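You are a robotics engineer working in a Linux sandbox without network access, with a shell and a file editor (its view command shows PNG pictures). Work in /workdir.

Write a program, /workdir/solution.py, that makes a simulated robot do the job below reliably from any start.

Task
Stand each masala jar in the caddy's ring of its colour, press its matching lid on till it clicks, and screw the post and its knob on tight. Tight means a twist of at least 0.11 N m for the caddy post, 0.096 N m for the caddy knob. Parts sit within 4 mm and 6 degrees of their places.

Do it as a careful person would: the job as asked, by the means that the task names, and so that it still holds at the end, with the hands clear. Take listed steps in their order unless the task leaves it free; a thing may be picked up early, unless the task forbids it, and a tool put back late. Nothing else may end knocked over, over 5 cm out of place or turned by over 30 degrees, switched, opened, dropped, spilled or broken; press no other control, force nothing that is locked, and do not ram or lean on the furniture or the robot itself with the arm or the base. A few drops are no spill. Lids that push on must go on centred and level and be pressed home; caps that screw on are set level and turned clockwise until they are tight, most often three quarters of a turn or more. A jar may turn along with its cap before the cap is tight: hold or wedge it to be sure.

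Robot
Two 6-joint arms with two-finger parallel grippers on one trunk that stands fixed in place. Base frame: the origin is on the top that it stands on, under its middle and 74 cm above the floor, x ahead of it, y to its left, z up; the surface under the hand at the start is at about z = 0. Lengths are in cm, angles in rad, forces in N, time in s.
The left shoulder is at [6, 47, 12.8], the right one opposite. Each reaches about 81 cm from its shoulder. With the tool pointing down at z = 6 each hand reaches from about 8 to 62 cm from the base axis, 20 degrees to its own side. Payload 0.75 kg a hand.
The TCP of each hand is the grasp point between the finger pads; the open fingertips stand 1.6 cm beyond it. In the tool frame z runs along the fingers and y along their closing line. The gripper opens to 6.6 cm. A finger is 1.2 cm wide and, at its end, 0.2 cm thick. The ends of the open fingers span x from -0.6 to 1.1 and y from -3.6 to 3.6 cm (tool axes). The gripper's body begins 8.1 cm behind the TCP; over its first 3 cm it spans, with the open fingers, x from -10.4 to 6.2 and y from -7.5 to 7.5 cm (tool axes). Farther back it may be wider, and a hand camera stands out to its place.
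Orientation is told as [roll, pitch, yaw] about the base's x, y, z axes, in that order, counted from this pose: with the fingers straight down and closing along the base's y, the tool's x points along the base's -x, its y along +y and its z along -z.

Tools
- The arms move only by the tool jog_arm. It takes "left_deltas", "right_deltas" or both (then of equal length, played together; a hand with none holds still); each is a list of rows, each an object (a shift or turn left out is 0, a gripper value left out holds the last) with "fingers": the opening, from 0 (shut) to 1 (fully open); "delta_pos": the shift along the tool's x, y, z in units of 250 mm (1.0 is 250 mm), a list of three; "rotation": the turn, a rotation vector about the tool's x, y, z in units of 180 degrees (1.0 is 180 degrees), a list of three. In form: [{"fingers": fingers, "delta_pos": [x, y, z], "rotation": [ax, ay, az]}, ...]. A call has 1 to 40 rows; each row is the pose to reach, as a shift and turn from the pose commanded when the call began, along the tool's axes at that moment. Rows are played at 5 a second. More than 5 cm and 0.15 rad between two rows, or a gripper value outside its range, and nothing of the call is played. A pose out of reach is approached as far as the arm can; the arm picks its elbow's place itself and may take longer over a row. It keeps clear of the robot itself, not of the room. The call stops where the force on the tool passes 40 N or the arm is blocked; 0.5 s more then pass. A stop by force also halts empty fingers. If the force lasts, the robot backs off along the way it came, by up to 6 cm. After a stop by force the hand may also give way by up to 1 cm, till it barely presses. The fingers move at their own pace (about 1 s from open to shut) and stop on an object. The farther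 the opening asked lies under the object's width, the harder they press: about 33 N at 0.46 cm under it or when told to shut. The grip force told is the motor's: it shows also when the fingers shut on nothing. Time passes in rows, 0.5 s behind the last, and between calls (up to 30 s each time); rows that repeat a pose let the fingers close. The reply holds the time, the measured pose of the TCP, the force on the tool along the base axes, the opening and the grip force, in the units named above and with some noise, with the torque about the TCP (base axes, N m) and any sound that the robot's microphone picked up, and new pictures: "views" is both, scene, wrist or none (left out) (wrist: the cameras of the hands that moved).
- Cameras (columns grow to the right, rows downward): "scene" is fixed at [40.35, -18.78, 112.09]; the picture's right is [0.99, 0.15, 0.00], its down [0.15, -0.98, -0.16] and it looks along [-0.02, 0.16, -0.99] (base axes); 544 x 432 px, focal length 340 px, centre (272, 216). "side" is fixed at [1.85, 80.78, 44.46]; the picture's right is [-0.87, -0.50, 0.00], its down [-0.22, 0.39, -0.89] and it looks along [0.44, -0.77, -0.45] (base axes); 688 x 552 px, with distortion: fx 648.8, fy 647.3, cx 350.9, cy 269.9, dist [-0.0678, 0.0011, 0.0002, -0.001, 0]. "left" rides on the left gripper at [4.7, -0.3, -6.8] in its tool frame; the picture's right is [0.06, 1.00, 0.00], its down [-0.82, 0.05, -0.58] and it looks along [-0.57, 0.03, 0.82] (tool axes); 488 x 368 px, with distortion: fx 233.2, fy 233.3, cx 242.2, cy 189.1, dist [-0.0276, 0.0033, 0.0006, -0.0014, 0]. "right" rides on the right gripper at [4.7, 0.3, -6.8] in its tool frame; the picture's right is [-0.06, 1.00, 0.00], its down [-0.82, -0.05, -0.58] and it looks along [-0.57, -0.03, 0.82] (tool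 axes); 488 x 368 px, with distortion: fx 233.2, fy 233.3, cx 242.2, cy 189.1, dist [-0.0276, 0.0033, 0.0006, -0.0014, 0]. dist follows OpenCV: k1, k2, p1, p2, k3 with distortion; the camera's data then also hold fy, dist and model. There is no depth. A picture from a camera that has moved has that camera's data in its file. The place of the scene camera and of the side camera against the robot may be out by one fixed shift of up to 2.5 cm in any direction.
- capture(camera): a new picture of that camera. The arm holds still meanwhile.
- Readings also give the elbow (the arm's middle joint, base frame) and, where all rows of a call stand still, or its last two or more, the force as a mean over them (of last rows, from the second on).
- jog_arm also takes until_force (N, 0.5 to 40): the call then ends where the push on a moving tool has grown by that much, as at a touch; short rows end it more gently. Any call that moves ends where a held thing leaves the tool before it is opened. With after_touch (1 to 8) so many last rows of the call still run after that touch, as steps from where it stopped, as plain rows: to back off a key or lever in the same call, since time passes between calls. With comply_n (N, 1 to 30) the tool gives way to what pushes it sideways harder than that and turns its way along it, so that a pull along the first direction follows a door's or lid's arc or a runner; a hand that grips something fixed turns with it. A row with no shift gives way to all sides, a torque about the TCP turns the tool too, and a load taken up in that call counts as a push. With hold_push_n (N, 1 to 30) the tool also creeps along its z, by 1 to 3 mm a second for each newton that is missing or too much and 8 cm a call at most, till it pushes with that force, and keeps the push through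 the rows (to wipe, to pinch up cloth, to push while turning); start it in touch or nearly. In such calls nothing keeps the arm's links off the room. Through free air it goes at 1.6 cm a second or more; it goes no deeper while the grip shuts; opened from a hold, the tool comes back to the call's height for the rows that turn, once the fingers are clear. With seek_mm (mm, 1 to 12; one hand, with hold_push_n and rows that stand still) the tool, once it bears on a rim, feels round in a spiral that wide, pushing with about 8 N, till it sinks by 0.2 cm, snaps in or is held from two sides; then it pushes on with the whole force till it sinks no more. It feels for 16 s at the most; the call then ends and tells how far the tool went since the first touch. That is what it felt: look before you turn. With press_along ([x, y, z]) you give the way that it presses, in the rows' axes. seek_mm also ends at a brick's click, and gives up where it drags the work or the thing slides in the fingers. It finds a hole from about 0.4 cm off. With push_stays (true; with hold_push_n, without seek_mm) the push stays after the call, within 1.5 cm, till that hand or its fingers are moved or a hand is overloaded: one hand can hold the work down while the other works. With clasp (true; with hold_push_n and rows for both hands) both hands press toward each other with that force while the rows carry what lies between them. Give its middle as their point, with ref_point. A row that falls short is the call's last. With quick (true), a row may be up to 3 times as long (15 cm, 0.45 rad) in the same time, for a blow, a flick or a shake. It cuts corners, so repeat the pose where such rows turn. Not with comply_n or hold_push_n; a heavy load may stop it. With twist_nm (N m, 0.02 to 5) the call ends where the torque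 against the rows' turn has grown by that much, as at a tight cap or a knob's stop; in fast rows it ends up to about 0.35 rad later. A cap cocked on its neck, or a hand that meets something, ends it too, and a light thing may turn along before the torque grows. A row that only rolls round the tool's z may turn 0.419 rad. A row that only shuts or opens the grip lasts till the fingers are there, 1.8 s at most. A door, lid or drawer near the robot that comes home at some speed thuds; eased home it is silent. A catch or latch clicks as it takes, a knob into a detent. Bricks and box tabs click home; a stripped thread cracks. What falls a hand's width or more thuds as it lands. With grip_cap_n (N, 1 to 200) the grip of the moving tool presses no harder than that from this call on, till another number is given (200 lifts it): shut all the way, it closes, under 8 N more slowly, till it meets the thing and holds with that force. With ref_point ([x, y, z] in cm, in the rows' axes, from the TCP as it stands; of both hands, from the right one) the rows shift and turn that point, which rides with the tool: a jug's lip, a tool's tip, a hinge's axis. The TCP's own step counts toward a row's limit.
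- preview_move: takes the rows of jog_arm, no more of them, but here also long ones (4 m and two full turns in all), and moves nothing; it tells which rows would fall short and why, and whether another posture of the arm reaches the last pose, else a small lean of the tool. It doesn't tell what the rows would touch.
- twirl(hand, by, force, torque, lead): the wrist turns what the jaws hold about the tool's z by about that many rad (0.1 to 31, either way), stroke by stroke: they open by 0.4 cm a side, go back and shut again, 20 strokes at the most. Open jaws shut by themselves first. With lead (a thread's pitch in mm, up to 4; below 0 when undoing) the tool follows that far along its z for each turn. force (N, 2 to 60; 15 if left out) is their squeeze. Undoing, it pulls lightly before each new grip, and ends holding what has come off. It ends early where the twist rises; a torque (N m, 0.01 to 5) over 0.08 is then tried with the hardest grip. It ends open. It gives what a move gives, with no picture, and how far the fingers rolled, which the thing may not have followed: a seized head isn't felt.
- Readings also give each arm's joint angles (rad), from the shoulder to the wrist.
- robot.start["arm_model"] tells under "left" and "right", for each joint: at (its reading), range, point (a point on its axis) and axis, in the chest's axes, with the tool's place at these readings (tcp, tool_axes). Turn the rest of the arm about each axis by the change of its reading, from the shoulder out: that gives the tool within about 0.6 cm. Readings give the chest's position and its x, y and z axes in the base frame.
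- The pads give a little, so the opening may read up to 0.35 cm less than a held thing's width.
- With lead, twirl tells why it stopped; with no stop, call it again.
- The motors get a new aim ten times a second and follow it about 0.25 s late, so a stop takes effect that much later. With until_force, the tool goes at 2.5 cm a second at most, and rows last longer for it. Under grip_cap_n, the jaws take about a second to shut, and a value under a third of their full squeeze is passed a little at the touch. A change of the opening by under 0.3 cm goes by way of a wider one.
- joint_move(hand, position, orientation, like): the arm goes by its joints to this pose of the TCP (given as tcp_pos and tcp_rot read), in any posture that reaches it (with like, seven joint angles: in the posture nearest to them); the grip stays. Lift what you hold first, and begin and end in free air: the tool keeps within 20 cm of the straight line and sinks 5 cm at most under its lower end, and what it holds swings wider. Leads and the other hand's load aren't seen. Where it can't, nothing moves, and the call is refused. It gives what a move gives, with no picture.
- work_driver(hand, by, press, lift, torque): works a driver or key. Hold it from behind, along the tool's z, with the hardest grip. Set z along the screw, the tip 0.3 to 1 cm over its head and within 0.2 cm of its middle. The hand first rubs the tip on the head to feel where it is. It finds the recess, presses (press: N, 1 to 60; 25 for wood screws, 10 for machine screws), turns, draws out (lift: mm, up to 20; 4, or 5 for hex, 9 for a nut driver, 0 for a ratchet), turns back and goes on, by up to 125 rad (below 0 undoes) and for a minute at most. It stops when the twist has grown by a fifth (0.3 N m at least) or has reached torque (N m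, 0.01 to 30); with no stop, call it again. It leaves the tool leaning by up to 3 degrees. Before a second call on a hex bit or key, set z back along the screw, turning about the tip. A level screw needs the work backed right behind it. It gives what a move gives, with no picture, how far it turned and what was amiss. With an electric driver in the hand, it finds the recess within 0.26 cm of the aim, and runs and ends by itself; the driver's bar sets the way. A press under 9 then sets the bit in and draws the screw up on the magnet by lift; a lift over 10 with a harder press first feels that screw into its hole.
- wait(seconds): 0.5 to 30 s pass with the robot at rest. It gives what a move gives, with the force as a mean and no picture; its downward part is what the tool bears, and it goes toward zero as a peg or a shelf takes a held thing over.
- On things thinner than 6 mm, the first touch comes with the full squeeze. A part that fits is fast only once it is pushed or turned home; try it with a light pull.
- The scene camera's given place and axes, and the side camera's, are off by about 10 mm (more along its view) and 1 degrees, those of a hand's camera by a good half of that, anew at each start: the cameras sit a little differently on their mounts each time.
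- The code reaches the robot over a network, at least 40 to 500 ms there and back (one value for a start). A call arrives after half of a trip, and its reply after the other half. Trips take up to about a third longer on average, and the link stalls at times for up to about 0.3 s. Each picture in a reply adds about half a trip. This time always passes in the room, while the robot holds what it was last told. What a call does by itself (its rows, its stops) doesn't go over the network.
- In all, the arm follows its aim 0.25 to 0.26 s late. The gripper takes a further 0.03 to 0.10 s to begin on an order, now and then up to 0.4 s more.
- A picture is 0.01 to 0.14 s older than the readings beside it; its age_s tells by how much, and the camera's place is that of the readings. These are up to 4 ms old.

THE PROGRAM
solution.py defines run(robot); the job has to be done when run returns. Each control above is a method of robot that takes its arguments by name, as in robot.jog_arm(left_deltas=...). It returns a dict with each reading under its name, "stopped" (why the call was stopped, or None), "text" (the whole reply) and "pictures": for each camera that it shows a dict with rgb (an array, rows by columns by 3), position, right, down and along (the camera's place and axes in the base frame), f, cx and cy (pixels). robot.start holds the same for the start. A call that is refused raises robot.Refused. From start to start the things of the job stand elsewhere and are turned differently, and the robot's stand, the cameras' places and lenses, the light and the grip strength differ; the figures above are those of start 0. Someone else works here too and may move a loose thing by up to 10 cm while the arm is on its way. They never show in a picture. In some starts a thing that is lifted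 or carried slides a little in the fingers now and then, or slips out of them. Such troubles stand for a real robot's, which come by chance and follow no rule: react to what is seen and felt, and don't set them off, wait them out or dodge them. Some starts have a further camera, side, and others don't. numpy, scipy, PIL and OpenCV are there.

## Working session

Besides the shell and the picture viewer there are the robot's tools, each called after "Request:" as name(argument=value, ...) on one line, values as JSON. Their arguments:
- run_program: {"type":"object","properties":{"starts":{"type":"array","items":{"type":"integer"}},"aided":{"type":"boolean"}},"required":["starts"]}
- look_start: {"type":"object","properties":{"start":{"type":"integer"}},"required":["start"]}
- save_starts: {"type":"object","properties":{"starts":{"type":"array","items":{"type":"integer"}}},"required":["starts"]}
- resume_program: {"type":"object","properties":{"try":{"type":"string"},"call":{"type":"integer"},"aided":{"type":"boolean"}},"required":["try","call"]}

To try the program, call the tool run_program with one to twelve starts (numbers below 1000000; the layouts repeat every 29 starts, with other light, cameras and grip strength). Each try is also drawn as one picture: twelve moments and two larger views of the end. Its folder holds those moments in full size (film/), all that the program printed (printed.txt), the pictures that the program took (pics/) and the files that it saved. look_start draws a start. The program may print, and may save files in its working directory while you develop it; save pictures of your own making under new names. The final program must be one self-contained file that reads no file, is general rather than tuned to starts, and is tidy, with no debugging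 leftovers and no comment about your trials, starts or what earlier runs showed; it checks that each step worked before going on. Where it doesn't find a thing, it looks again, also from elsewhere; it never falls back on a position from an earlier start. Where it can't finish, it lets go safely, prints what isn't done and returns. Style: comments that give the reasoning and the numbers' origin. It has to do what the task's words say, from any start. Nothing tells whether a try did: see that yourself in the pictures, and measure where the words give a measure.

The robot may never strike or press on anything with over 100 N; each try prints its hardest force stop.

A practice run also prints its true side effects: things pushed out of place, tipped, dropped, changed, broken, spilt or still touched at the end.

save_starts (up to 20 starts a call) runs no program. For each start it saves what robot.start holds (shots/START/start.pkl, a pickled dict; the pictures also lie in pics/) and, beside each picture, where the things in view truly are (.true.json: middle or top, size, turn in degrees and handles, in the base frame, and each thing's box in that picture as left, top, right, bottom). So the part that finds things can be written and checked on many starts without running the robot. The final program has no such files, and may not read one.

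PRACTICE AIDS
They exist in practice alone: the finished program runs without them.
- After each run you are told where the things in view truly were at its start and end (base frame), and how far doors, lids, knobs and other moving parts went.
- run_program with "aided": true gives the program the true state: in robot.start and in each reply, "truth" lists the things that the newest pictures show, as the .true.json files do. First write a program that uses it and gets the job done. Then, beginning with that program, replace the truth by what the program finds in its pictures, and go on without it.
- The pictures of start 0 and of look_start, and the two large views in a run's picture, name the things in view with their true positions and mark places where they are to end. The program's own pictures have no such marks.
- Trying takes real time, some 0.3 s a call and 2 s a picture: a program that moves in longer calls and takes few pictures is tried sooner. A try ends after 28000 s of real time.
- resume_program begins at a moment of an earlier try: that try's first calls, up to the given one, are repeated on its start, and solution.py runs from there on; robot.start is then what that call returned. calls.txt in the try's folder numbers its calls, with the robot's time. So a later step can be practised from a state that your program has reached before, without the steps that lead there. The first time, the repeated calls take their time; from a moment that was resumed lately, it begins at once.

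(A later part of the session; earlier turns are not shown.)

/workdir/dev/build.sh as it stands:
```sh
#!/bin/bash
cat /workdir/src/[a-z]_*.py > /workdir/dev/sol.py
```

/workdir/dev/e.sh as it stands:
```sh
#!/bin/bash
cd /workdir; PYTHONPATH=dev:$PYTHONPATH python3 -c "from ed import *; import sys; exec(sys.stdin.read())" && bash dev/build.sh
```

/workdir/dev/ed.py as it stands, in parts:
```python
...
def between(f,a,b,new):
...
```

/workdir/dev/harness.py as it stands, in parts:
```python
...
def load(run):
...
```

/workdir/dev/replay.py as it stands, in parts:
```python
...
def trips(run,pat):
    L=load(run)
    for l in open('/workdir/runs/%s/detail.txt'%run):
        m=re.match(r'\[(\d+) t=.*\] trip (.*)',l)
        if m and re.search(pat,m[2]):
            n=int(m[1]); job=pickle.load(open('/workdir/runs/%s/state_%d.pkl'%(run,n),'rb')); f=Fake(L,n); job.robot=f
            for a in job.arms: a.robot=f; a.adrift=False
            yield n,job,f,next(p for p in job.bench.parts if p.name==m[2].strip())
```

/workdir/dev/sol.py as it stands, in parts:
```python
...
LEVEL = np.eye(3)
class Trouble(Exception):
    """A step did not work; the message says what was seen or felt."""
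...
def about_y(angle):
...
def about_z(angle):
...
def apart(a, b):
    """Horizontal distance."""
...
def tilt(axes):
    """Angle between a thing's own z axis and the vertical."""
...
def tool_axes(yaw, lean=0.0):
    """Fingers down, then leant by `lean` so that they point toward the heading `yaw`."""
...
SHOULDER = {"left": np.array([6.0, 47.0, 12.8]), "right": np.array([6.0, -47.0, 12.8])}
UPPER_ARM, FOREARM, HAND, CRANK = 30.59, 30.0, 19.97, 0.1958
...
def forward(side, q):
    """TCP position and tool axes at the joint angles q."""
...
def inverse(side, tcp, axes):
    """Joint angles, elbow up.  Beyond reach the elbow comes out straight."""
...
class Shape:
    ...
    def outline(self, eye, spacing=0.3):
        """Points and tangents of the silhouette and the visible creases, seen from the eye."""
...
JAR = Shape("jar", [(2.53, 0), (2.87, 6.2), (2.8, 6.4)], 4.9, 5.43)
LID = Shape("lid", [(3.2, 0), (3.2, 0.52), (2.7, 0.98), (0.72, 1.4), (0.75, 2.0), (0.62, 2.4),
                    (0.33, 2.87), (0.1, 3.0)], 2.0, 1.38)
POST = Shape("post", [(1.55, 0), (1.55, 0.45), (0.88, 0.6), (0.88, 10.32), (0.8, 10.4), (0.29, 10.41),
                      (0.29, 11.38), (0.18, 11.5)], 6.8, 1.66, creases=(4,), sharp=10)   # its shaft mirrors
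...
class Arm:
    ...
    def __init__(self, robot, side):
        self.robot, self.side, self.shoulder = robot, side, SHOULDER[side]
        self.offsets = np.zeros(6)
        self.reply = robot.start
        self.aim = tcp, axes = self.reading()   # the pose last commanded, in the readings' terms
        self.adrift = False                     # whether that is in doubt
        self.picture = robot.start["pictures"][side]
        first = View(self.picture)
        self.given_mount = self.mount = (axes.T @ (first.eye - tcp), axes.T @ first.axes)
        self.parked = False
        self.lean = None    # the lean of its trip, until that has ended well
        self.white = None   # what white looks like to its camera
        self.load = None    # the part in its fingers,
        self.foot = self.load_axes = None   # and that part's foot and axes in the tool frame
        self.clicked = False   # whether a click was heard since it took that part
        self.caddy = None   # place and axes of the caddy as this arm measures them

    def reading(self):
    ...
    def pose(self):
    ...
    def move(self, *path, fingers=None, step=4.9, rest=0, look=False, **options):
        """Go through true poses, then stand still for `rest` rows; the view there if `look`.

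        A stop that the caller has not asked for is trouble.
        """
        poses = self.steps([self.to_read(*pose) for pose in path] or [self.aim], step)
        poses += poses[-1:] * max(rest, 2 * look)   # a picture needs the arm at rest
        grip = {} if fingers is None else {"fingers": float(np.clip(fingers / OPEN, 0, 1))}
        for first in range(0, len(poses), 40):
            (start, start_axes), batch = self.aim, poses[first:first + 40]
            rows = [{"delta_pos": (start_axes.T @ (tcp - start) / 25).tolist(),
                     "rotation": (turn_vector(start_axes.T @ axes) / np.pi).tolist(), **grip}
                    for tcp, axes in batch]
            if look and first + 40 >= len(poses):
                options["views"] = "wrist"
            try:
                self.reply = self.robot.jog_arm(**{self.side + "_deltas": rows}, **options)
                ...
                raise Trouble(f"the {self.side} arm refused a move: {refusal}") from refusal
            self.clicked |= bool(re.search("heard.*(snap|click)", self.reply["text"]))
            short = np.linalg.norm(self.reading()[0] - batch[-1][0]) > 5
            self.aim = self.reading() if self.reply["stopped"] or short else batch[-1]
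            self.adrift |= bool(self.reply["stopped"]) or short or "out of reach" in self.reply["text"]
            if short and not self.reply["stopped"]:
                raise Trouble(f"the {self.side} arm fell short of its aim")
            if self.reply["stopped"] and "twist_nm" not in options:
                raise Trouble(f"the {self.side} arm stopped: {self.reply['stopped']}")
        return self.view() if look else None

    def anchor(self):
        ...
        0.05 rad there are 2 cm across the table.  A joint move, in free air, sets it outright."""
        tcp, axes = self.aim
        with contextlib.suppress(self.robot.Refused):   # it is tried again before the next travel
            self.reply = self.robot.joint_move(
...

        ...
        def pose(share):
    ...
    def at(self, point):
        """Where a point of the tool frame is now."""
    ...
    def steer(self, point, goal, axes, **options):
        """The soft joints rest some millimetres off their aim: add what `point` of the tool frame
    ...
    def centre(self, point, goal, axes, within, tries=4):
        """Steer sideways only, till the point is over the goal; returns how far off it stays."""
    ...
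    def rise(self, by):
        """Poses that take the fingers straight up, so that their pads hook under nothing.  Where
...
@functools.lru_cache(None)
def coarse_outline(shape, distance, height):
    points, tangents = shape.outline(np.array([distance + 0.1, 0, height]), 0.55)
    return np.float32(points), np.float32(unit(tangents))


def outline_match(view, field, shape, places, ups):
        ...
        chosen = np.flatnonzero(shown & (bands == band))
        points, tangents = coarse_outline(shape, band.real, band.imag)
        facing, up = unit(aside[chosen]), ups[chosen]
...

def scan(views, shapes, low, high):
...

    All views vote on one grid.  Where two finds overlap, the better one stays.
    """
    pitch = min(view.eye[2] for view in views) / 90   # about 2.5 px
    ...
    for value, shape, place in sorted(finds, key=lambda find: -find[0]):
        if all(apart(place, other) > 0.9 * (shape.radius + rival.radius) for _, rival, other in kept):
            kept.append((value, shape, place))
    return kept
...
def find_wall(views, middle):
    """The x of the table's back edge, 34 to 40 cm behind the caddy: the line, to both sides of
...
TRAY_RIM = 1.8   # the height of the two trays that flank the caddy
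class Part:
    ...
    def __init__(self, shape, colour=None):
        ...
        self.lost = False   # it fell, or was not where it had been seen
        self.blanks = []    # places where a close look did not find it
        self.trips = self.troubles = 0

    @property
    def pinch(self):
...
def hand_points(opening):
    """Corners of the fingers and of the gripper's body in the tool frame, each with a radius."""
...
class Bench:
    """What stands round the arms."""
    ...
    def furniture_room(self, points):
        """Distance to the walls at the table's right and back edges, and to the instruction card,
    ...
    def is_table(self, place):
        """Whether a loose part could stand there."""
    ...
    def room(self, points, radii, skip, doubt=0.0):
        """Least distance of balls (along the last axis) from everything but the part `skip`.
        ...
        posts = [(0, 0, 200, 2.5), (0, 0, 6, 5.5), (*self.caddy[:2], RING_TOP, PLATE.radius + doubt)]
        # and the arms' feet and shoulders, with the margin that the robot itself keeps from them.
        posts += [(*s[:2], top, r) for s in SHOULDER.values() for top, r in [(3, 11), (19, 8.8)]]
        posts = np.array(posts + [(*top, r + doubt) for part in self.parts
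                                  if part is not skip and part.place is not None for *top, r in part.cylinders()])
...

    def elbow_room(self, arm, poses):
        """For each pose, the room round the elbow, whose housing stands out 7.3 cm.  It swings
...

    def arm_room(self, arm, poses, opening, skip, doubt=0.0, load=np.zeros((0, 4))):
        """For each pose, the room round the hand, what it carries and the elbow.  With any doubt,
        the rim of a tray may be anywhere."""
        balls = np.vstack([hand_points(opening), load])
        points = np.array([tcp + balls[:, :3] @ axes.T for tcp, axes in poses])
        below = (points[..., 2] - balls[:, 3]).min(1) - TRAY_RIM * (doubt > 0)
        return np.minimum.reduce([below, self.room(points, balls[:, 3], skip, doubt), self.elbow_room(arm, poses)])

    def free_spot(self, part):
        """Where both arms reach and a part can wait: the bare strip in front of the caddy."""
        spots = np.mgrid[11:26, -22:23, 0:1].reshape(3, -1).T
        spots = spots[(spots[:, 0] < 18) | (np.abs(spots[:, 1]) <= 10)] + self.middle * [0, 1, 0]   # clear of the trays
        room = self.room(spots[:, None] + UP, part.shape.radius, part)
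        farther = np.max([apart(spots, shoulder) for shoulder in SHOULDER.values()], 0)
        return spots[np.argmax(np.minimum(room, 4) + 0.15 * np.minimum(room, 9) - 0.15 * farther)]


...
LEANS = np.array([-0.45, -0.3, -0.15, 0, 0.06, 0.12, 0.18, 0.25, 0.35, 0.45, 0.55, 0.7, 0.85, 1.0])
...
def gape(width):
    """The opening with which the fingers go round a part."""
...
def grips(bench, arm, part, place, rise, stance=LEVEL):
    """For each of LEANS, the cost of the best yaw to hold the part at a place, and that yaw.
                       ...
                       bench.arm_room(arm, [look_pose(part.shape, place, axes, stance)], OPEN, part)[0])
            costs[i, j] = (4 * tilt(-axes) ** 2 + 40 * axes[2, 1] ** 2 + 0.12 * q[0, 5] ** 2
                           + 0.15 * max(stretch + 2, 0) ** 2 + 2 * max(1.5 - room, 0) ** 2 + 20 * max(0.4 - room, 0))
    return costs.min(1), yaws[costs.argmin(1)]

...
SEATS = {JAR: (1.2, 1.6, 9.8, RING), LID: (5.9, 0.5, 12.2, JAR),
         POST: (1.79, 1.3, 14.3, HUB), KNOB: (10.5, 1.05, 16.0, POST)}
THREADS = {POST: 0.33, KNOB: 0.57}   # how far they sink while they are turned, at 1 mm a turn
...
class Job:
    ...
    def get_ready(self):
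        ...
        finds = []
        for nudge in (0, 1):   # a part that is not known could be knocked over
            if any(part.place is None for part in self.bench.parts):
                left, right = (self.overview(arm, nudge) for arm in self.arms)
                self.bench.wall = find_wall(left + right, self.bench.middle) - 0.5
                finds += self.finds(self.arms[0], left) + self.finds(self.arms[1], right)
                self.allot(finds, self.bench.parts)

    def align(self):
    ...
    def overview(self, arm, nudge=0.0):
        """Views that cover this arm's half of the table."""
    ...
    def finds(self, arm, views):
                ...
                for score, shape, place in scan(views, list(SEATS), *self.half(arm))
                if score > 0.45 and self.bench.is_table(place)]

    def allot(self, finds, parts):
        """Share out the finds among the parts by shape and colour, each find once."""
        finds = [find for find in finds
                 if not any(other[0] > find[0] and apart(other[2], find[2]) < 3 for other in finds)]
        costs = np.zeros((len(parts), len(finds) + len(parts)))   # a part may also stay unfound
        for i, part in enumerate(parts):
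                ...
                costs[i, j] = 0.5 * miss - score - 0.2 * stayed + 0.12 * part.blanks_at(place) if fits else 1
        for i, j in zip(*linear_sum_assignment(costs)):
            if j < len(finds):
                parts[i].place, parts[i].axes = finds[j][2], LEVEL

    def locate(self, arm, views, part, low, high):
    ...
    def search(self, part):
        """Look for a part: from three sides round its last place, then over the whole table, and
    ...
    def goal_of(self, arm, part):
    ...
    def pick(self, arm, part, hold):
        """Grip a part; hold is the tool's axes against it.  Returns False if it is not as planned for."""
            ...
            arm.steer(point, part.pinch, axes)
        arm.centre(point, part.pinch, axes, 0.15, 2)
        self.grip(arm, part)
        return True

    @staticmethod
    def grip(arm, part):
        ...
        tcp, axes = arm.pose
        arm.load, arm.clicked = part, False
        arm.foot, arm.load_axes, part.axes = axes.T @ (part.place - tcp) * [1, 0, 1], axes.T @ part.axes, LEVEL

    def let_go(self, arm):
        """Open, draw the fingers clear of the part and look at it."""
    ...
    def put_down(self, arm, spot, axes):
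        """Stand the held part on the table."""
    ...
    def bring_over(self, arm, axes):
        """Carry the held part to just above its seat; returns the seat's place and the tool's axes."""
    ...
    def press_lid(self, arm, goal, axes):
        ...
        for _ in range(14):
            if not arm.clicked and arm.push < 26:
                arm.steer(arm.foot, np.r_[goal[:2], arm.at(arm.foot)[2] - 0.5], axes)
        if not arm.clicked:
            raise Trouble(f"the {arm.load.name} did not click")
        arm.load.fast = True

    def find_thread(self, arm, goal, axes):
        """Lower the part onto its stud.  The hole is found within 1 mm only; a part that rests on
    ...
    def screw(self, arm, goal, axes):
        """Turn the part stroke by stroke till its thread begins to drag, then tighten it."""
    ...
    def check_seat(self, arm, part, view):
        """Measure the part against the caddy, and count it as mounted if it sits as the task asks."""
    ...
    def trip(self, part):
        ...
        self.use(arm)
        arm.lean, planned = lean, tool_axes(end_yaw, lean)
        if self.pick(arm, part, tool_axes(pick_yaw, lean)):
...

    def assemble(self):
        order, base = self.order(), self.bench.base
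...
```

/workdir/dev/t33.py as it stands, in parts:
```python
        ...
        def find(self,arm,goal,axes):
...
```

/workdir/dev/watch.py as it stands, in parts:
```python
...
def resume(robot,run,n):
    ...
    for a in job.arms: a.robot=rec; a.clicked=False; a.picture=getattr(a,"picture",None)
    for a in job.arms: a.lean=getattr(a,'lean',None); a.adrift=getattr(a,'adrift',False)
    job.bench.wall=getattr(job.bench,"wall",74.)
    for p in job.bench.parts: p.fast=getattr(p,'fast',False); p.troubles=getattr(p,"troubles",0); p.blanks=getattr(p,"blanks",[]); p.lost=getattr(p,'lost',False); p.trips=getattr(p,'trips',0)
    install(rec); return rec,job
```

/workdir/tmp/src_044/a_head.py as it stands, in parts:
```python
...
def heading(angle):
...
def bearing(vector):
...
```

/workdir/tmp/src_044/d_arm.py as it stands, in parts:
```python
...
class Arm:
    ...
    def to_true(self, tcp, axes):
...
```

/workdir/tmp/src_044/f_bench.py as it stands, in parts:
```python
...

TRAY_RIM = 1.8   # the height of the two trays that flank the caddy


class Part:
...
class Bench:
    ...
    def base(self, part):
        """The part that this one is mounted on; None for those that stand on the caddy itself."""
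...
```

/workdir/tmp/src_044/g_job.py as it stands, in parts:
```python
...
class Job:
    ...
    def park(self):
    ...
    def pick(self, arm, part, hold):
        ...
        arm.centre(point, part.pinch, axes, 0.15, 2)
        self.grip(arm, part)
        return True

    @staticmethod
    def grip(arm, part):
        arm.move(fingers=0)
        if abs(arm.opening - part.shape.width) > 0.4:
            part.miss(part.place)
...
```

View /tmp/m.png

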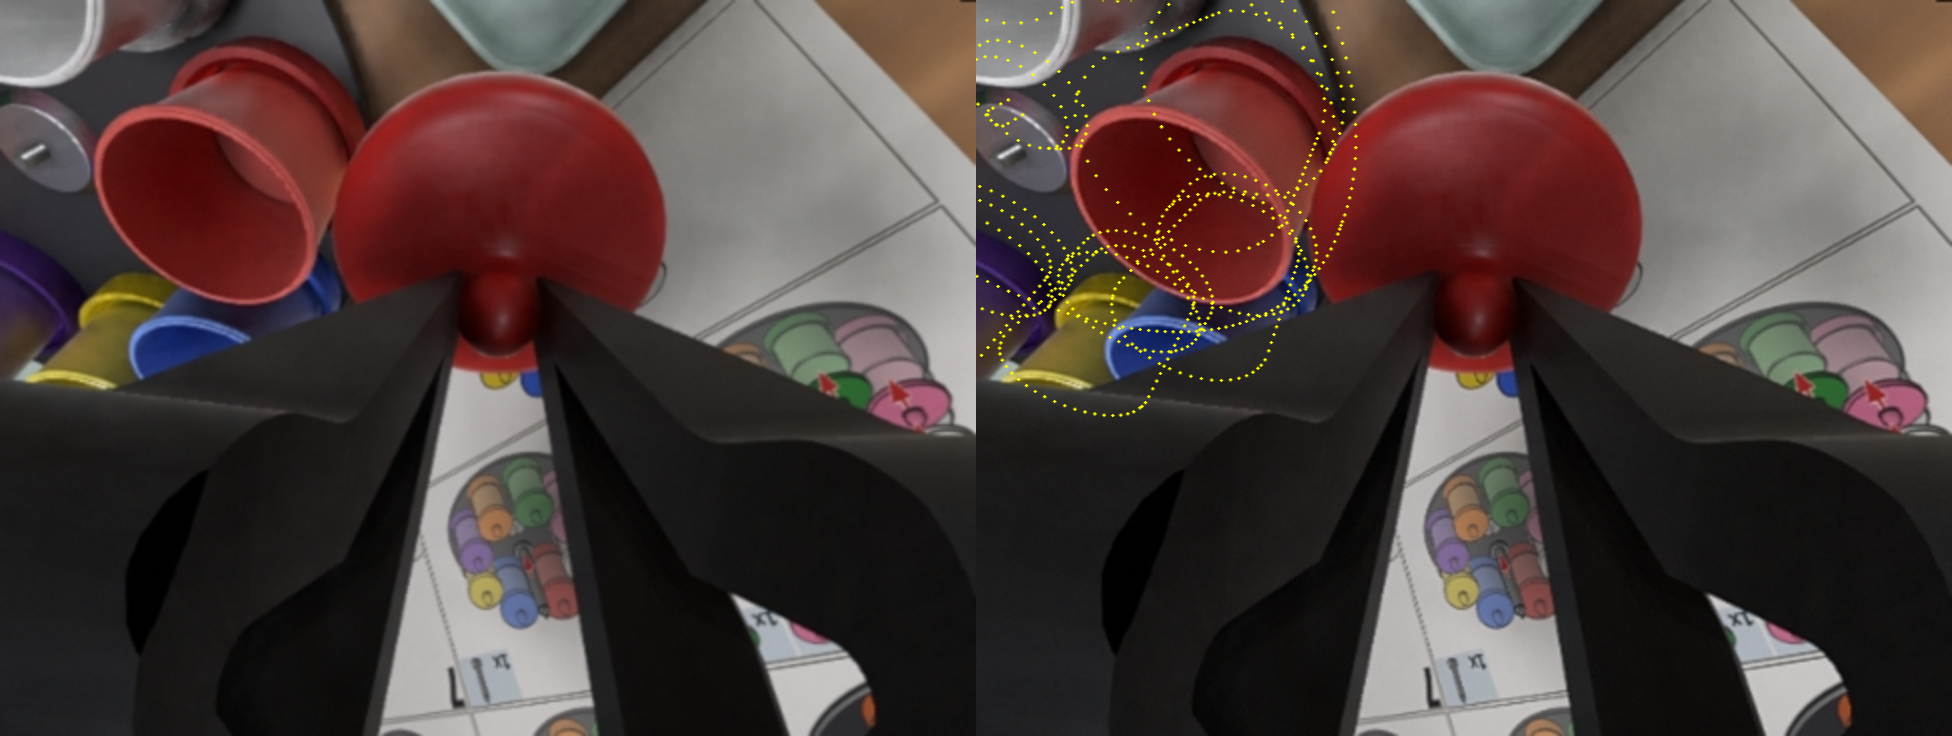

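```bash
cd /workdir; cp -r src tmp/src_045; dev/e.sh <<'EOF'
# --- clicks belong to the lid of the trip
sub(D,'''        self.lean = None    # the lean of its trip, until that has ended well
''','''        self.errand = self.lean = None   # the part and the lean of its trip, until that has ended well
''')
sub(D,'''        self.clicked = False   # whether a click was heard since it took that part
''','')
sub(D,'''            self.clicked |= bool(re.search("heard.*(snap|click)", self.reply["text"]))
            short = np.linalg.norm(self.reading()[0] - batch[-1][0]) > 5
            self.aim = self.reading() if self.reply["stopped"] or short else batch[-1]
            self.adrift |= bool(self.reply["stopped"]) or short or "out of reach" in self.reply["text"]
            if short and not self.reply["stopped"]:
                raise Trouble(f"the {self.side} arm fell short of its aim")
            if self.reply["stopped"] and "twist_nm" not in options:
                raise Trouble(f"the {self.side} arm stopped: {self.reply['stopped']}")
''','''            text, stopped = self.reply["text"], self.reply["stopped"]
            if self.errand and self.errand.shape is LID and re.search("heard.*(snap|click)", text):
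                self.errand.fast = True   # also if it left the fingers in the same call
            # After a stop or a last row that fell short, the rows count from where the arm has got to.
            short = np.linalg.norm(self.reading()[0] - batch[-1][0]) > 5
            cut = bool(stopped or short or re.search(rf"out of reach.* {len(batch)} \\(", text))
            self.aim, self.adrift = self.reading() if cut else batch[-1], self.adrift or cut
            if short and not stopped:
                raise Trouble(f"the {self.side} arm fell short of its aim")
            if stopped and "twist_nm" not in options:
                raise Trouble(f"the {self.side} arm stopped: {stopped}")
''')
sub(D,'''        tcp, axes = self.aim
        with contextlib''','''        self.move(*self.rise(3))
        tcp, axes = self.aim
        with contextlib''')
sub(G,'''        arm.load, arm.clicked = part, False
        arm.foot, arm.load_axes, part.axes = axes.T @ (part.place - tcp) * [1, 0, 1], axes.T @ part.axes, LEVEL
''','''        arm.load, arm.foot = part, axes.T @ (part.place - tcp) * [1, 0, 1]
        arm.load_axes, part.axes = axes.T @ part.axes, LEVEL
''')
sub(G,'''            if not arm.clicked and arm.push < 26:
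                arm.steer(arm.foot, np.r_[goal[:2], arm.at(arm.foot)[2] - 0.5], axes)
        if not arm.clicked:
            raise Trouble(f"the {arm.load.name} did not click")
        arm.load.fast = True
''','''            if not arm.load.fast and arm.push < 26:
                arm.steer(arm.foot, np.r_[goal[:2], arm.at(arm.foot)[2] - 0.5], axes)
        if not arm.load.fast:
            raise Trouble(f"the {arm.load.name} did not click")
''')
between(G,'''        arm.lean, planned = lean''','''    def assemble(self):''','''        arm.errand, arm.lean, planned = part, lean, tool_axes(end_yaw, lean)
        if self.pick(arm, part, tool_axes(pick_yaw, lean)):
            if spot is None or part.fast:
                self.mount(arm, part, planned)
            else:
                self.put_down(arm, spot, planned)
        arm.errand = None

    def mount(self, arm, part, planned):
        if not part.fast:
            goal, axes = self.bring_over(arm, planned)
            if part.shape in THREADS:
                self.screw(arm, goal, self.find_thread(arm, goal, axes))
            else:
                (self.stand_jar if part.shape is JAR else self.press_lid)(arm, goal, axes)
        elif part.shape in THREADS:
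            self.screw(arm, self.goal_of(arm, part), planned)
        self.check_seat(arm, part, self.let_go(arm))

    def recover(self):
        """After a trip that broke off: get the hand up and empty, with its part set down safely."""
        for arm in self.arms:
            if not (part := arm.errand):
                continue
            arm.move()
            if arm.holds and not part.fast:
                arm.move(*arm.rise(np.clip(SEATS[part.shape][2] - arm.at(arm.foot)[2], 0, 3)))   # off its seat
                spot = self.bench.free_spot(part)
                yaw = grips(self.bench, arm, part, spot, 6)[1][np.abs(LEANS - arm.lean).argmin()]
                self.put_down(arm, spot, tool_axes(yaw, arm.lean))
            else:
                if part.fast:
                    part.place, part.axes = self.goal_of(arm, part), LEVEL
                elif arm.load:
                    part.place, part.lost = arm.at(arm.foot), True
                arm.load = None
                arm.move(fingers=gape(arm.opening))
                arm.move(*arm.rise(np.clip(22 - arm.pose[0][2], 0, 7)))
            arm.errand = None

''')
# --- the robot's own guard round its feet
sub(F,'''        # and the arms' feet and shoulders, with the margin that the robot itself keeps from them.
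        posts += [(*s[:2], top, r) for s in SHOULDER.values() for top, r in [(3, 11), (19, 8.8)]]
''','''        # and of the arms' feet and shoulders.
        posts += [(*s[:2], top, r) for s in SHOULDER.values() for top, r in [(3, 10), (18, 6.5)]]
''')
between(F,'''    def elbow_room(self, arm, poses):''','''    def free_spot(self, part):''','''    def arm_room(self, arm, poses, opening, skip, doubt=0.0, load=np.zeros((0, 4))):
        """For each pose, the room round the hand, what it carries and the elbow.  With any doubt,
        the rim of a tray may be anywhere."""
        hand, joints = hand_points(opening), [inverse(arm.side, *pose) for pose in poses]
        balls = np.vstack([hand, load])
        points = np.array([tcp + balls[:, :3] @ axes.T for tcp, axes in poses])
        below = (points[..., 2] - balls[:, 3]).min(1) - TRAY_RIM * (doubt > 0)
        # The elbow, whose housing stands out 7.3 cm, swings back when the hand comes near its shoulder.
        elbows = np.array([arm.shoulder + about_z(q[0]) @ about_y(q[1] + CRANK)[:, 2] * UPPER_ARM for q in joints])
        # As preview_move shows, the robot keeps the hand, as it reads it, out of a cylinder round its foot.
        read = np.array([tcp + hand[:, :3] @ axes.T for tcp, axes in (forward(arm.side, q - arm.offsets) for q in joints)])
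        guard = np.maximum(apart(read, arm.shoulder) - 11.3, read[..., 2] - 8.6).min(1)
        return np.minimum.reduce([below, self.room(points, balls[:, 3], skip, doubt), guard,
                                  self.furniture_room(elbows) - 7.3])

''')
sub(F,'''        self.blanks = []    # places where a close look did not find it
''','''        self.blanks = []    # places where a close look did not find it
        self.barred = []    # tool axes with which the fingers did not get down to it
''')
sub(F,'''            costs[i, j] = (4 * tilt(-axes) ** 2 + 40 * axes[2, 1] ** 2 + 0.12 * q[0, 5] ** 2
                           + 0.15 * max(stretch + 2, 0) ** 2 + 2 * max(1.5 - room, 0) ** 2 + 20 * max(0.4 - room, 0))
''','''            barred = sum(np.trace(axes.T @ other) > 2.9 for other in part.barred)   # within 0.3 rad
            costs[i, j] = (4 * tilt(-axes) ** 2 + 40 * axes[2, 1] ** 2 + 0.12 * q[0, 5] ** 2 + 5 * barred
                           + 0.15 * max(stretch + 2, 0) ** 2 + 2 * max(1.5 - room, 0) ** 2 + 20 * max(0.4 - room, 0))
''')
sub(G,'''        arm.centre(point, part.pinch, axes, 0.15, 2)
''','''        arm.centre(point, part.pinch, axes, 0.15, 2)
        if arm.at(point)[2] > part.pinch[2] + (2.5 if shape is POST else 0.6):   # the post's shaft is long
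            part.barred.append(axes)
            raise Trouble(f"the fingers do not get down to the {part.name}")
''')
# --- the post in the overview
sub(E,'''def coarse_outline(shape, distance, height):
    points, tangents = shape.outline(np.array([distance + 0.1, 0, height]), 0.55)
''','''def coarse_outline(shape, distance, height, standing):
    points, tangents = shape.outline(np.array([distance + 0.1, 0, height]), 0.55)
    if shape is POST and standing:   # its shaft mirrors the table, and any tray's rim looks like it
        keep = (points[:, 2] < 0.7) | (points[:, 2] > POST.sharp) | (np.arange(len(points)) % 6 == 0)
        points, tangents = points[keep], tangents[keep]
''')
sub(E,'''coarse_outline(shape, band.real, band.imag)''','''coarse_outline(shape, band.real, band.imag, ups[:, 2].min() == 1)''')
sub(E,'''    All views vote on one grid.  Where two finds overlap, the better one stays.
''','''    All views vote on one grid.  Where two finds overlap, the better one stays, or both if they are
    of different shapes and nearly as good.
''')
sub(E,'''        if all(apart(place, other) > 0.9 * (shape.radius + rival.radius) for _, rival, other in kept):
''','''        if all(apart(place, other) > 0.9 * (shape.radius + rival.radius) or rival is not shape and value > better - 0.06
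               for better, rival, other in kept):
''')
sub(G,'''                if score > 0.45 and self.bench.is_table(place)]''','''                if score > 0.4 and self.bench.is_table(place)]''')
sub(G,'''        """Share out the finds among the parts by shape and colour, each find once."""
        finds = [find for find in finds
                 if not any(other[0] > find[0] and apart(other[2], find[2]) < 3 for other in finds)]
''','''        """Share out the finds among the parts by shape and colour, each find once; returns the
        weakest score among the parts."""
        finds = [find for find in finds if not any(
            other[0] > find[0] + 0.06 * (other[1] is not find[1]) and apart(other[2], find[2]) < 3 for other in finds)]
''')
sub(G,'''        for i, j in zip(*linear_sum_assignment(costs)):
            if j < len(finds):
                parts[i].place, parts[i].axes = finds[j][2], LEVEL
''','''        shares = [(parts[i], finds[j]) for i, j in zip(*linear_sum_assignment(costs)) if j < len(finds)]
        for part, (_, _, place, _) in shares:
            part.place, part.axes = place, LEVEL
        return min(find[0] for _, find in shares) if len(shares) == len(parts) > 0 else 0
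''')
sub(G,'''        for nudge in (0, 1):   # a part that is not known could be knocked over
            if any(part.place is None for part in self.bench.parts):
                left, right = (self.overview(arm, nudge) for arm in self.arms)
                self.bench.wall = find_wall(left + right, self.bench.middle) - 0.5
                finds += self.finds(self.arms[0], left) + self.finds(self.arms[1], right)
                self.allot(finds, self.bench.parts)
''','''        for nudge in (0, 1):   # a part that is not known for sure could be knocked over
            left, right = (self.overview(arm, nudge) for arm in self.arms)
            self.bench.wall = find_wall(left + right, self.bench.middle) - 0.5
            finds += self.finds(self.arms[0], left) + self.finds(self.arms[1], right)
            if self.allot(finds, self.bench.parts) > 0.5:
                break
''')
EOF
cat > dev/t55.py <<'EOF'
from t52h import *
for f in sorted(glob.glob('/workdir/tmp/views/*.pkl')):
    job,V,true=pickle.load(open(f,'rb')); old={p.name:p.place for p in job.bench.parts}
    job.bench=Bench(job.bench.middle) if 0 else job.bench
    for p in job.bench.parts: p.place=None; p.barred=[]
    F=[]
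    for a,vs in V[:2]:
        for v in vs: relab(v)
        F+=job.finds(a,vs)
    w=job.allot(F,job.bench.parts)
    bad=[p.name for p in job.bench.parts if p.place is None or min(apart(p.place,q) for q in (old[p.name],true.get(p.name,old[p.name])))>2]
    used=[p.place for p in job.bench.parts]
    print(os.path.basename(f)[:-4],'weakest %.2f'%w,bad,[(sh.name,'%.2f'%s) for s,sh,p,m in F if not any(p is u for u in used)],flush=True)
EOF
cat > dev/t52h.py <<'EOF'
from harness import *
import watch,glob,sol
from sol import *
def relab(v):
    v.lab=cv2.cvtColor(v.rgb.astype(np.float32)/255,cv2.COLOR_RGB2Lab)*np.float32([1,1.5,1.5])
EOF
cd dev; time python3 t55.py
```

```text
036_start103 weakest 0.49 [] []
036_start108 weakest 0.63 [] []
036_start109 weakest 0.67 [] [('knob', '0.42')]
036_start110 weakest 0.56 [] [('lid', '0.63'), ('lid', '0.70'), ('lid', '0.47'), ('jar', '0.44')]
038_start111 weakest 0.43 [] [('post', '0.52'), ('knob', '0.50'), ('post', '0.41'), ('jar', '0.45')]
038_start112 weakest 0.65 [] [('lid', '0.71'), ('jar', '0.41'), ('post', '0.42')]
038_start113 weakest 0.59 [] [('jar', '0.57'), ('knob', '0.43')]
038_start121 weakest 0.65 [] [('lid', '0.71')]
039_start114 weakest 0.62 [] [('jar', '0.68')]
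039_start115 weakest 0.65 [] [('jar', '0.81'), ('jar', '0.53'), ('post', '0.42')]
039_start116 weakest 0.60 [] []
039_start117 weakest 0.68 [] [('jar', '0.53'), ('knob', '0.48')]
040_start118 weakest 0.57 [] [('jar', '0.55'), ('post', '0.54'), ('knob', '0.46')]
040_start119 weakest 0.63 [] [('lid', '0.69'), ('jar', '0.43')]
041_start120 weakest 0.63 [] []
041_start122 weakest 0.64 [] []
041_start147 weakest 0.61 [] [('knob', '0.45'), ('post', '0.41')]
041_start148 weakest 0.64 [] [('jar', '0.73'), ('lid', '0.63')]
044_start123 weakest 0.50 [] []
044_start124 weakest 0.65 [] [('post', '0.47'), ('jar', '0.43')]
044_start125 weakest 0.63 [] [('jar', '0.66'), ('post', '0.46')]
044_start126 weakest 0.43 [] [('knob', '0.45'), ('lid', '0.73'), ('jar', '0.44')]
044_start127 weakest 0.64 [] [('lid', '0.63'), ('lid', '0.58'), ('post', '0.41')]
044_start128 weakest 0.59 [] [('jar', '0.52'), ('jar', '0.41'), ('lid', '0.70'), ('jar', '0.46'), ('knob', '0.42'), ('lid', '0.41')]
real	1m17.809s
user	1m14.379s
sys	0m0.760s
```

```bash
cd /workdir; dev/e.sh <<'EOF'
sub(G,'''        costs = np.zeros((len(parts), len(finds) + len(parts)))   # a part may also stay unfound
''','''        costs = np.full((len(parts), len(finds) + len(parts)), -0.3)   # a part may also stay unfound
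''')
EOF
python3 - <<'EOF'
s=open('/workdir/dev/watch.py').read()
s=s.replace("a.lean=getattr(a,'lean',None);","a.lean=getattr(a,'lean',None); a.errand=getattr(a,'errand',None);").replace("p.fast=getattr(p,'fast',False);","p.fast=getattr(p,'fast',False); p.barred=getattr(p,'barred',[]);")
open('/workdir/dev/watch.py','w').write(s)
s=open('/workdir/dev/replay.py').read()
s=s.replace("a.adrift=False","a.adrift=False; a.errand=None\n            for p in job.bench.parts: p.barred=getattr(p,'barred',[])")
open('/workdir/dev/replay.py','w').write(s)
EOF
cat > dev/res.sh <<'EOF'
#!/bin/bash
# res.sh RUN CALL: write a resuming solution.py
cat > /workdir/solution.py <<EOT
import sys; sys.path.insert(0,'/workdir/dev')
from watch import *
def run(robot):
    rec,job=resume(robot,'$1',$2); job.assemble(); job.recover(); job.park()
    print([p.name for p in job.bench.parts if p.seat is None])
EOT
EOF
chmod +x dev/res.sh; dev/res.sh 044_start128 340; ls runs/044_start124 | grep state_2; grep -n "clicked" src/*.py dev/dropper.py dev/dry.py
```

```text
state_205.pkl
state_221.pkl
state_237.pkl
state_269.pkl
state_286.pkl
src/f_bench.py:16:        self.fast = False   # clicked on or caught by its thread: it must not be lifted any more
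```

Request:
resume_program(try="044_start128", call=340)

```text
start 128: the program ran to its end; ended at 1097 s after 195 calls; force stops 1, the hardest at 40 N; side effects: none; picture: runs/046_start128/film.png
truly, at the start (base frame, cm): spice caddy middle [32.2, -11.5, 1.5], turned -93.0 degrees; masala jar middle [40.5, -33.4, 3.6], turned 90.0 degrees; masala jar middle [41.6, 13.3, 3.6], turned -58.0 degrees; masala jar middle [30.3, 19.9, 3.6], turned 90.0 degrees; masala jar middle [31.5, -33.1, 3.6], turned 12.0 degrees; masala jar middle [41.0, 24.4, 3.6], turned -170.0 degrees; masala jar middle [57.4, -51.9, 3.2], turned -87.0 degrees; masala jar middle [34.3, 37.3, 3.2], turned -82.0 degrees; masala jar middle [8.9, -28.4, 3.2], turned -11.0 degrees; masala jar lid middle [23.2, 10.8, 1.9], turned 169.0 degrees; masala jar lid middle [22.3, -42.0, 1.9], turned -90.0 degrees; masala jar lid middle [16.9, -63.3, 1.5], turned 109.0 degrees; masala jar lid middle [32.1, 28.5, 1.9], turned -90.0 degrees; masala jar lid middle [37.6, -52.5, 1.9], turned 70.0 degrees; masala jar lid middle [22.3, 28.5, 1.9], turned -90.0 degrees; masala jar lid middle [22.3, -32.5, 1.9], turned -90.0 degrees
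truly, at the end (base frame, cm): spice caddy middle [32.4, -12.0, 1.5], turned -95.0 degrees; masala jar middle [41.4, -12.8, 4.4], turned 147.0 degrees; masala jar middle [38.1, -19.0, 4.4], turned -133.0 degrees; masala jar middle [31.7, -21.0, 4.4], turned 22.0 degrees; masala jar middle [25.4, -17.9, 4.4], turned 101.0 degrees; masala jar middle [23.2, -11.3, 4.4], turned 138.0 degrees; masala jar middle [26.6, -5.1, 4.4], turned 12.0 degrees; masala jar middle [33.1, -2.9, 4.4], turned -128.0 degrees; masala jar middle [39.3, -6.0, 4.4], turned -50.0 degrees; masala jar lid middle [41.4, -12.8, 8.6], turned 137.0 degrees; masala jar lid middle [38.1, -19.0, 8.6], turned -67.0 degrees; masala jar lid middle [31.7, -21.0, 8.6], turned -176.0 degrees; masala jar lid middle [25.4, -17.9, 8.6], turned -162.0 degrees; masala jar lid middle [23.2, -11.3, 8.6], turned 143.0 degrees; masala jar lid middle [26.6, -5.1, 8.6], turned -112.0 degrees; masala jar lid middle [33.1, -2.9, 8.6], turned -77.0 degrees
Trying again: the left arm stopped: stopped in row 3 (left hand): the force on the tool passed its limit at 40 N (the readings are from after the stop); the commanded pose is now the measured one.
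Trying again: the left arm stopped: stopped in row 2 (left hand): the held thing left the tool; the commanded pose is now the measured one.
[]
```

```bash
cd /workdir; head -75 runs/046_start128/detail.txt | cut -c1-200; grep -n "stop" runs/046_start128/replies.txt | head -8 | cut -c1-400
```

```text
[340 t=630.0] recover
[340 t=630.0] trip post
[340 t=630.0] plan post
  plan left lean -0.15 yaws -1.06 -1.40 from [12.022 36.36   0.2  ] wait [14.    0.05  0.  ]
[341 t=635.8] pick left post 
  [342] fit refit: d [ 0.031 -0.119 -0.575] turn [0. 0. 0.] sup 0.72 n 108 sd [0.109 0.156 1.034]
  [344] steer r 0.01 t 0.04 z 0.06 ang 0.020 F [-0.4, 0.0, 2.5]
  [344] fit refit: d [-0.023 -0.007  0.126] turn [ 0. -0. -0.] sup 0.71 n 106 sd [0.101 0.15  0.451]
  [345] steer r 0.18 t -0.02 z 1.57 ang 0.004 F [0.4, 0.7, 2.7]
  [346] steer r 0.16 t -0.03 z 2.16 ang 0.004 F [0.4, 0.7, 2.0]
  [347] steer r 0.16 t -0.03 z 2.15 ang 0.004 F [-0.2, 0.6, 2.4]
  [348] steer r 0.14 t -0.03 z -0.02 ang 0.004 F [0.6, -0.8, 2.7]
  width 1.68 grip 32.4
[349 t=647.0] put_down left  
  TROUBLE in put_down the left arm stopped: stopped in row 3 (left hand): the force on the tool passed its limit at 40 N (the readings are from after the stop); the commanded pose is now the measured 
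  TROUBLE in trip the left arm stopped: stopped in row 3 (left hand): the force on the tool passed its limit at 40 N (the readings are from after the stop); the commanded pose is now the measured one
[350 t=648.2] recover
  TROUBLE in recover the left arm stopped: stopped in row 2 (left hand): the held thing left the tool; the commanded pose is now the measured one
[352 t=650.5] recover
[355 t=653.3] trip post
[355 t=653.3] search post
  [360] locate post True 6.3s 0.92/274 0.62/184 0.59/179 0.40/165 0.48/156 0.48/161 0.46/133 0.47/142 0.49/164 0.45/146 0.33/135 0.34/120 0.33/31
     middle [14.536 25.842  2.23 ] tilt 83 
[360 t=665.9] plan post
  plan left lean 0.70 yaws -0.37 -1.58 from [ 9.052 27.443  1.575] wait [14.    0.05  0.  ]
[360 t=665.9] pick left post 
  [361] fit refit: d [-0.025 -0.087  0.076] turn [-0.223 -0.789 -0.066] sup 0.78 n 109 sd [0.262 0.101 0.293]
  [363] steer r 0.17 t -0.05 z 0.30 ang 0.007 F [1.2, -2.3, 1.2]
  [363] fit refit: d [-0.039 -0.005 -0.031] turn [ 0.415  1.327 -0.209] sup 0.82 n 109 sd [0.061 0.065 0.174]
  [364] steer r -0.11 t -0.11 z 0.17 ang 0.014 F [0.6, -1.1, 2.4]
  [365] steer r -0.10 t -0.10 z -0.01 ang 0.011 F [-0.3, -1.3, 1.7]
  width 1.64 grip 31.7
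[366 t=685.0] put_down left  
  [367] load: d [ 0.006 -0.006  0.04 ] turn [-0.037  0.224  0.   ] foot [ 4.533 -0.006  6.078] at [14.026  0.367  2.593]
  [368] steer r 0.04 t -0.34 z 0.07 ang 0.015 F [0.4, -1.0, 1.1]
  [369] steer r 0.08 t 0.25 z 0.11 ang 0.007 F [1.0, -0.4, 1.4]
  [370] steer r 0.12 t 0.00 z 0.24 ang 0.011 F [0.9, 0.1, 3.9]
  [372] fit refit: d [-0.021  0.228 -0.134] turn [-0.  0. -0.] sup 0.79 n 100 sd [0.03  0.177 0.061]
[372 t=697.3] recover
[372 t=697.3] trip post
[372 t=697.3] plan post
  plan right lean 0.00 yaws 1.40 0.93 from [13.991  0.067  0.066] wait None
[373 t=705.0] pick right post 
  [374] fit refit: d [ 0.045 -0.027 -0.112] turn [ 0.  0. -0.] sup 0.80 n 119 sd [0.074 0.175 0.664]
  [376] steer r -0.06 t 0.12 z -0.32 ang 0.010 F [-0.5, 1.9, 2.3]
  [376] fit refit: d [-0.054 -0.061  0.087] turn [ 0.  0. -0.] sup 0.74 n 110 sd [0.057 0.142 0.335]
  [377] steer r -0.03 t -0.10 z 0.09 ang 0.005 F [0.4, 0.4, 1.4]
  [378] steer r 0.03 t -0.11 z 0.06 ang 0.006 F [-0.1, 0.6, 2.0]
  width 1.7 grip 32.1
[379 t=715.4] bring_over right 
  [380] load: d [-0.002  0.023 -0.157] turn [-0.002 -0.377 -0.   ] foot [-0.034  0.023  7.865] at [ 38.168 -14.073  12.736]
  [380] fit fit_caddy: d [-0.04   0.005  0.086] turn [-0.     0.    -0.138] sup 0.77 n 459 sd [0.036 0.039 0.099]
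  [380] fit bring_over: d [ 0.021 -0.023 -0.001] turn [-0. -0.  0.] sup 0.81 n 82 sd [0.086 0.1   0.287]
  [382] steer r -0.10 t 0.06 z -0.36 ang 0.012 F [0.6, 2.2, 0.9]
  [382] load: d [-0.002  0.004  0.004] turn [ 0.  0. -0.] foot [-0.036  0.027  7.869] at [ 31.859 -12.001   3.894]
  [382] fit fit_caddy: d [-0.015 -0.011 -0.038] turn [-0.     0.    -0.145] sup 0.60 n 257 sd [0.032 0.028 0.058]
  [383] steer r 0.03 t -0.05 z 0.24 ang 0.007 F [-0.1, 0.9, 1.5]
[383 t=725.1] find_thread right  
  [384] steer r -0.02 t -0.04 z 0.00 ang 0.007 F [0.3, -0.3, 2.7]
  [385] steer r 0.00 t -0.01 z 0.01 ang 0.007 F [0.8, 1.2, 1.9]
  [386] steer r -0.07 t -0.03 z 0.01 ang 0.005 F [-1.2, -1.1, 4.6]
  [387] steer r 0.04 t 0.01 z 0.49 ang 0.004 F [-1.7, -1.0, 15.4]
  [388] load: d [ 0.002 -0.033  0.012] turn [-0.  0. -0.] foot [-0.034 -0.006  7.881] at [ 31.98  -12.033   2.255]
  on stud z 0.43
[388 t=729.5] screw right  
  [389] roll 2.50 of 2.50 tw 0.022
  stroke end: tw 0.022 z 0.34 None
  [392] steer r -0.07 t -0.20 z -0.35 ang 0.010 F [-1.6, -1.9, -1.7]
  [392] fit fit_close: d [0.076 0.02  0.065] turn [ 0.  0. -0.] sup 0.76 n 109 sd [0.106 0.026 0.106]
  [393] steer r 0.01 t -0.02 z 0.04 ang 0.008 F [-1.2, -1.5, -1.0]
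  regrip z 0.34 width 1.65 foot [-0.043  0.     8.182] []
  [395] roll 4.90 of 4.90 tw 0.019
  stroke end: tw 0.019 z 0.26 None
  [398] steer r 0.19 t 0.15 z -0.10 ang 0.004 F [2.5, 2.8, 1.5]
  [398] fit fit_close: d [0.067 0.03  0.069] turn [ 0.  0. -0.] sup 0.70 n 102 sd [0.109 0.029 0.118]
11:350 t=648.2 put_down jog_arm {'left_deltas': 3} | [11.58, 36.76, 13.7] [-0.014, 0.208, -1.049] F[-0.7, -1.1, 1.3] T[0.16, 0.05, 0.01] w1.68 g32.0 | stops so far: 1, the hardest at 40 N / stopped in row 3 (left hand): the force on the tool passed its limit at 40 N (the readings are from after the stop); the commanded pose is now the measured one
12:351 t=649.0 recover jog_arm {'left_deltas': 1} | [11.59, 36.8, 13.67] [-0.014, 0.208, -1.049] F[0.1, -0.8, 1.2] T[0.03, 0.0, 0.01] w1.68 g31.7 | stops so far: 1, the hardest at 40 N
13:352 t=650.5 recover jog_arm {'left_deltas': 2} | [11.5, 37.06, 16.2] [-0.014, 0.222, -1.051] F[1.4, -1.4, 0.7] T[0.1, 0.07, -0.01] w0.01 g25.0 | stops so far: 1, the hardest at 40 N / stopped in row 2 (left hand): the held thing left the tool; the commanded pose is now the measured one
14:353 t=651.3 recover jog_arm {'left_deltas': 1} | [11.5, 37.07, 16.2] [-0.014, 0.222, -1.051] F[0.8, -1.4, 1.0] T[0.07, 0.07, 0.0] w0.01 g25.3 | stops so far: 1, the hardest at 40 N
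15:354 t=652.3 recover jog_arm {'left_deltas': 1} | [11.51, 37.06, 16.19] [-0.014, 0.222, -1.051] F[0.9, -1.5, 1.8] T[0.15, 0.06, 0.01] w1.33 g0.1 | stops so far: 1, the hardest at 40 N
16:355 t=653.3 recover jog_arm {'left_deltas': 2} | [11.43, 37.15, 21.6] [-0.012, 0.23, -1.051] F[0.1, -0.1, -2.0] T[-0.09, -0.08, -0.03] w1.33 g0.1 | stops so far: 1, the hardest at 40 N
17:356 t=654.3 search jog_arm {'left_deltas': 2} | [11.34, 37.23, 24.21] [-0.012, 0.225, -1.049] F[-0.2, 1.8, -3.1] T[-0.1, -0.12, 0.03] w1.33 g0.0 | stops so far: 1, the hardest at 40 N
18:357 t=655.1 search joint_move {'hand': 'left', 'position': [11.4338182681995, 37.15965444145818, 24.5936856401314], 'like': [1.047, -0.677, 0.0, 2.122, 0.012, 1.922, 0.002], 'orientation': [-0.014001186746882555, 0.2219899966975476, -1.055782235210096]} | [11.33, 37.25, 24.26] [-0.012, 0.234, -1.054] F[-0.5, 2.3, -2.5] T[-0.14, -0.02, -0.01] w1.33 g0.1 | stops so far: 1, the hardest at 40 N
```

View /workdir/runs/046_start128/film.png

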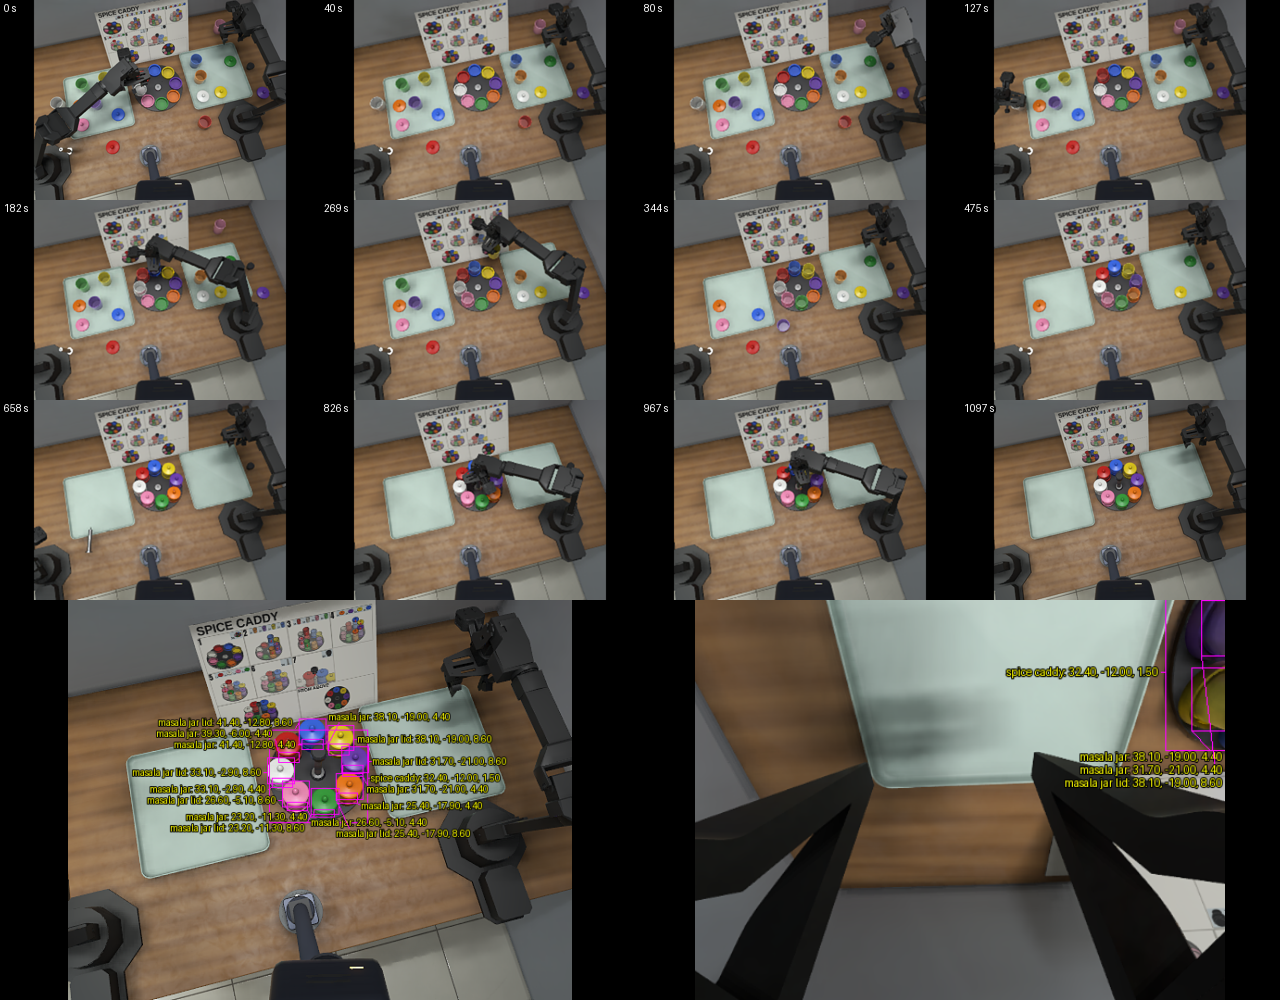

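```bash
cd /workdir; dev/e.sh <<'EOF'
sub(F,'''TRAY_RIM = 1.8   # the height of the two trays that flank the caddy
''','''TRAY_RIM = 1.8   # the height of the two trays that flank the caddy
ARM_BASE = 10.4  # the radius of the base that each arm stands on
''')
sub(F,'''        # and of the arms' feet and shoulders.
        posts += [(*s[:2], top, r) for s in SHOULDER.values() for top, r in [(3, 10), (18, 6.5)]]
''','''        # and of the arms' bases and shoulders.
        posts += [(*s[:2], top, r) for s in SHOULDER.values() for top, r in [(7.8, ARM_BASE), (18, 6.5)]]
''')
sub(F,"out of a cylinder round its foot.","out of a cylinder round its base.")
sub(G,'''        self.grip(arm, part)
        return True
''','''        self.grip(arm, part)
        near = ARM_BASE + 1.5 + shape.radius - apart(part.place, arm.shoulder)
        if near > 0:   # a part that rubs up along the arm's base would jam
            tcp, axes = arm.to_true(*arm.aim)
            arm.move((tcp + 1.2 * UP + near * heading(bearing(part.place - arm.shoulder)), axes))
        return True
''')
EOF
```

```text
(no output)
```

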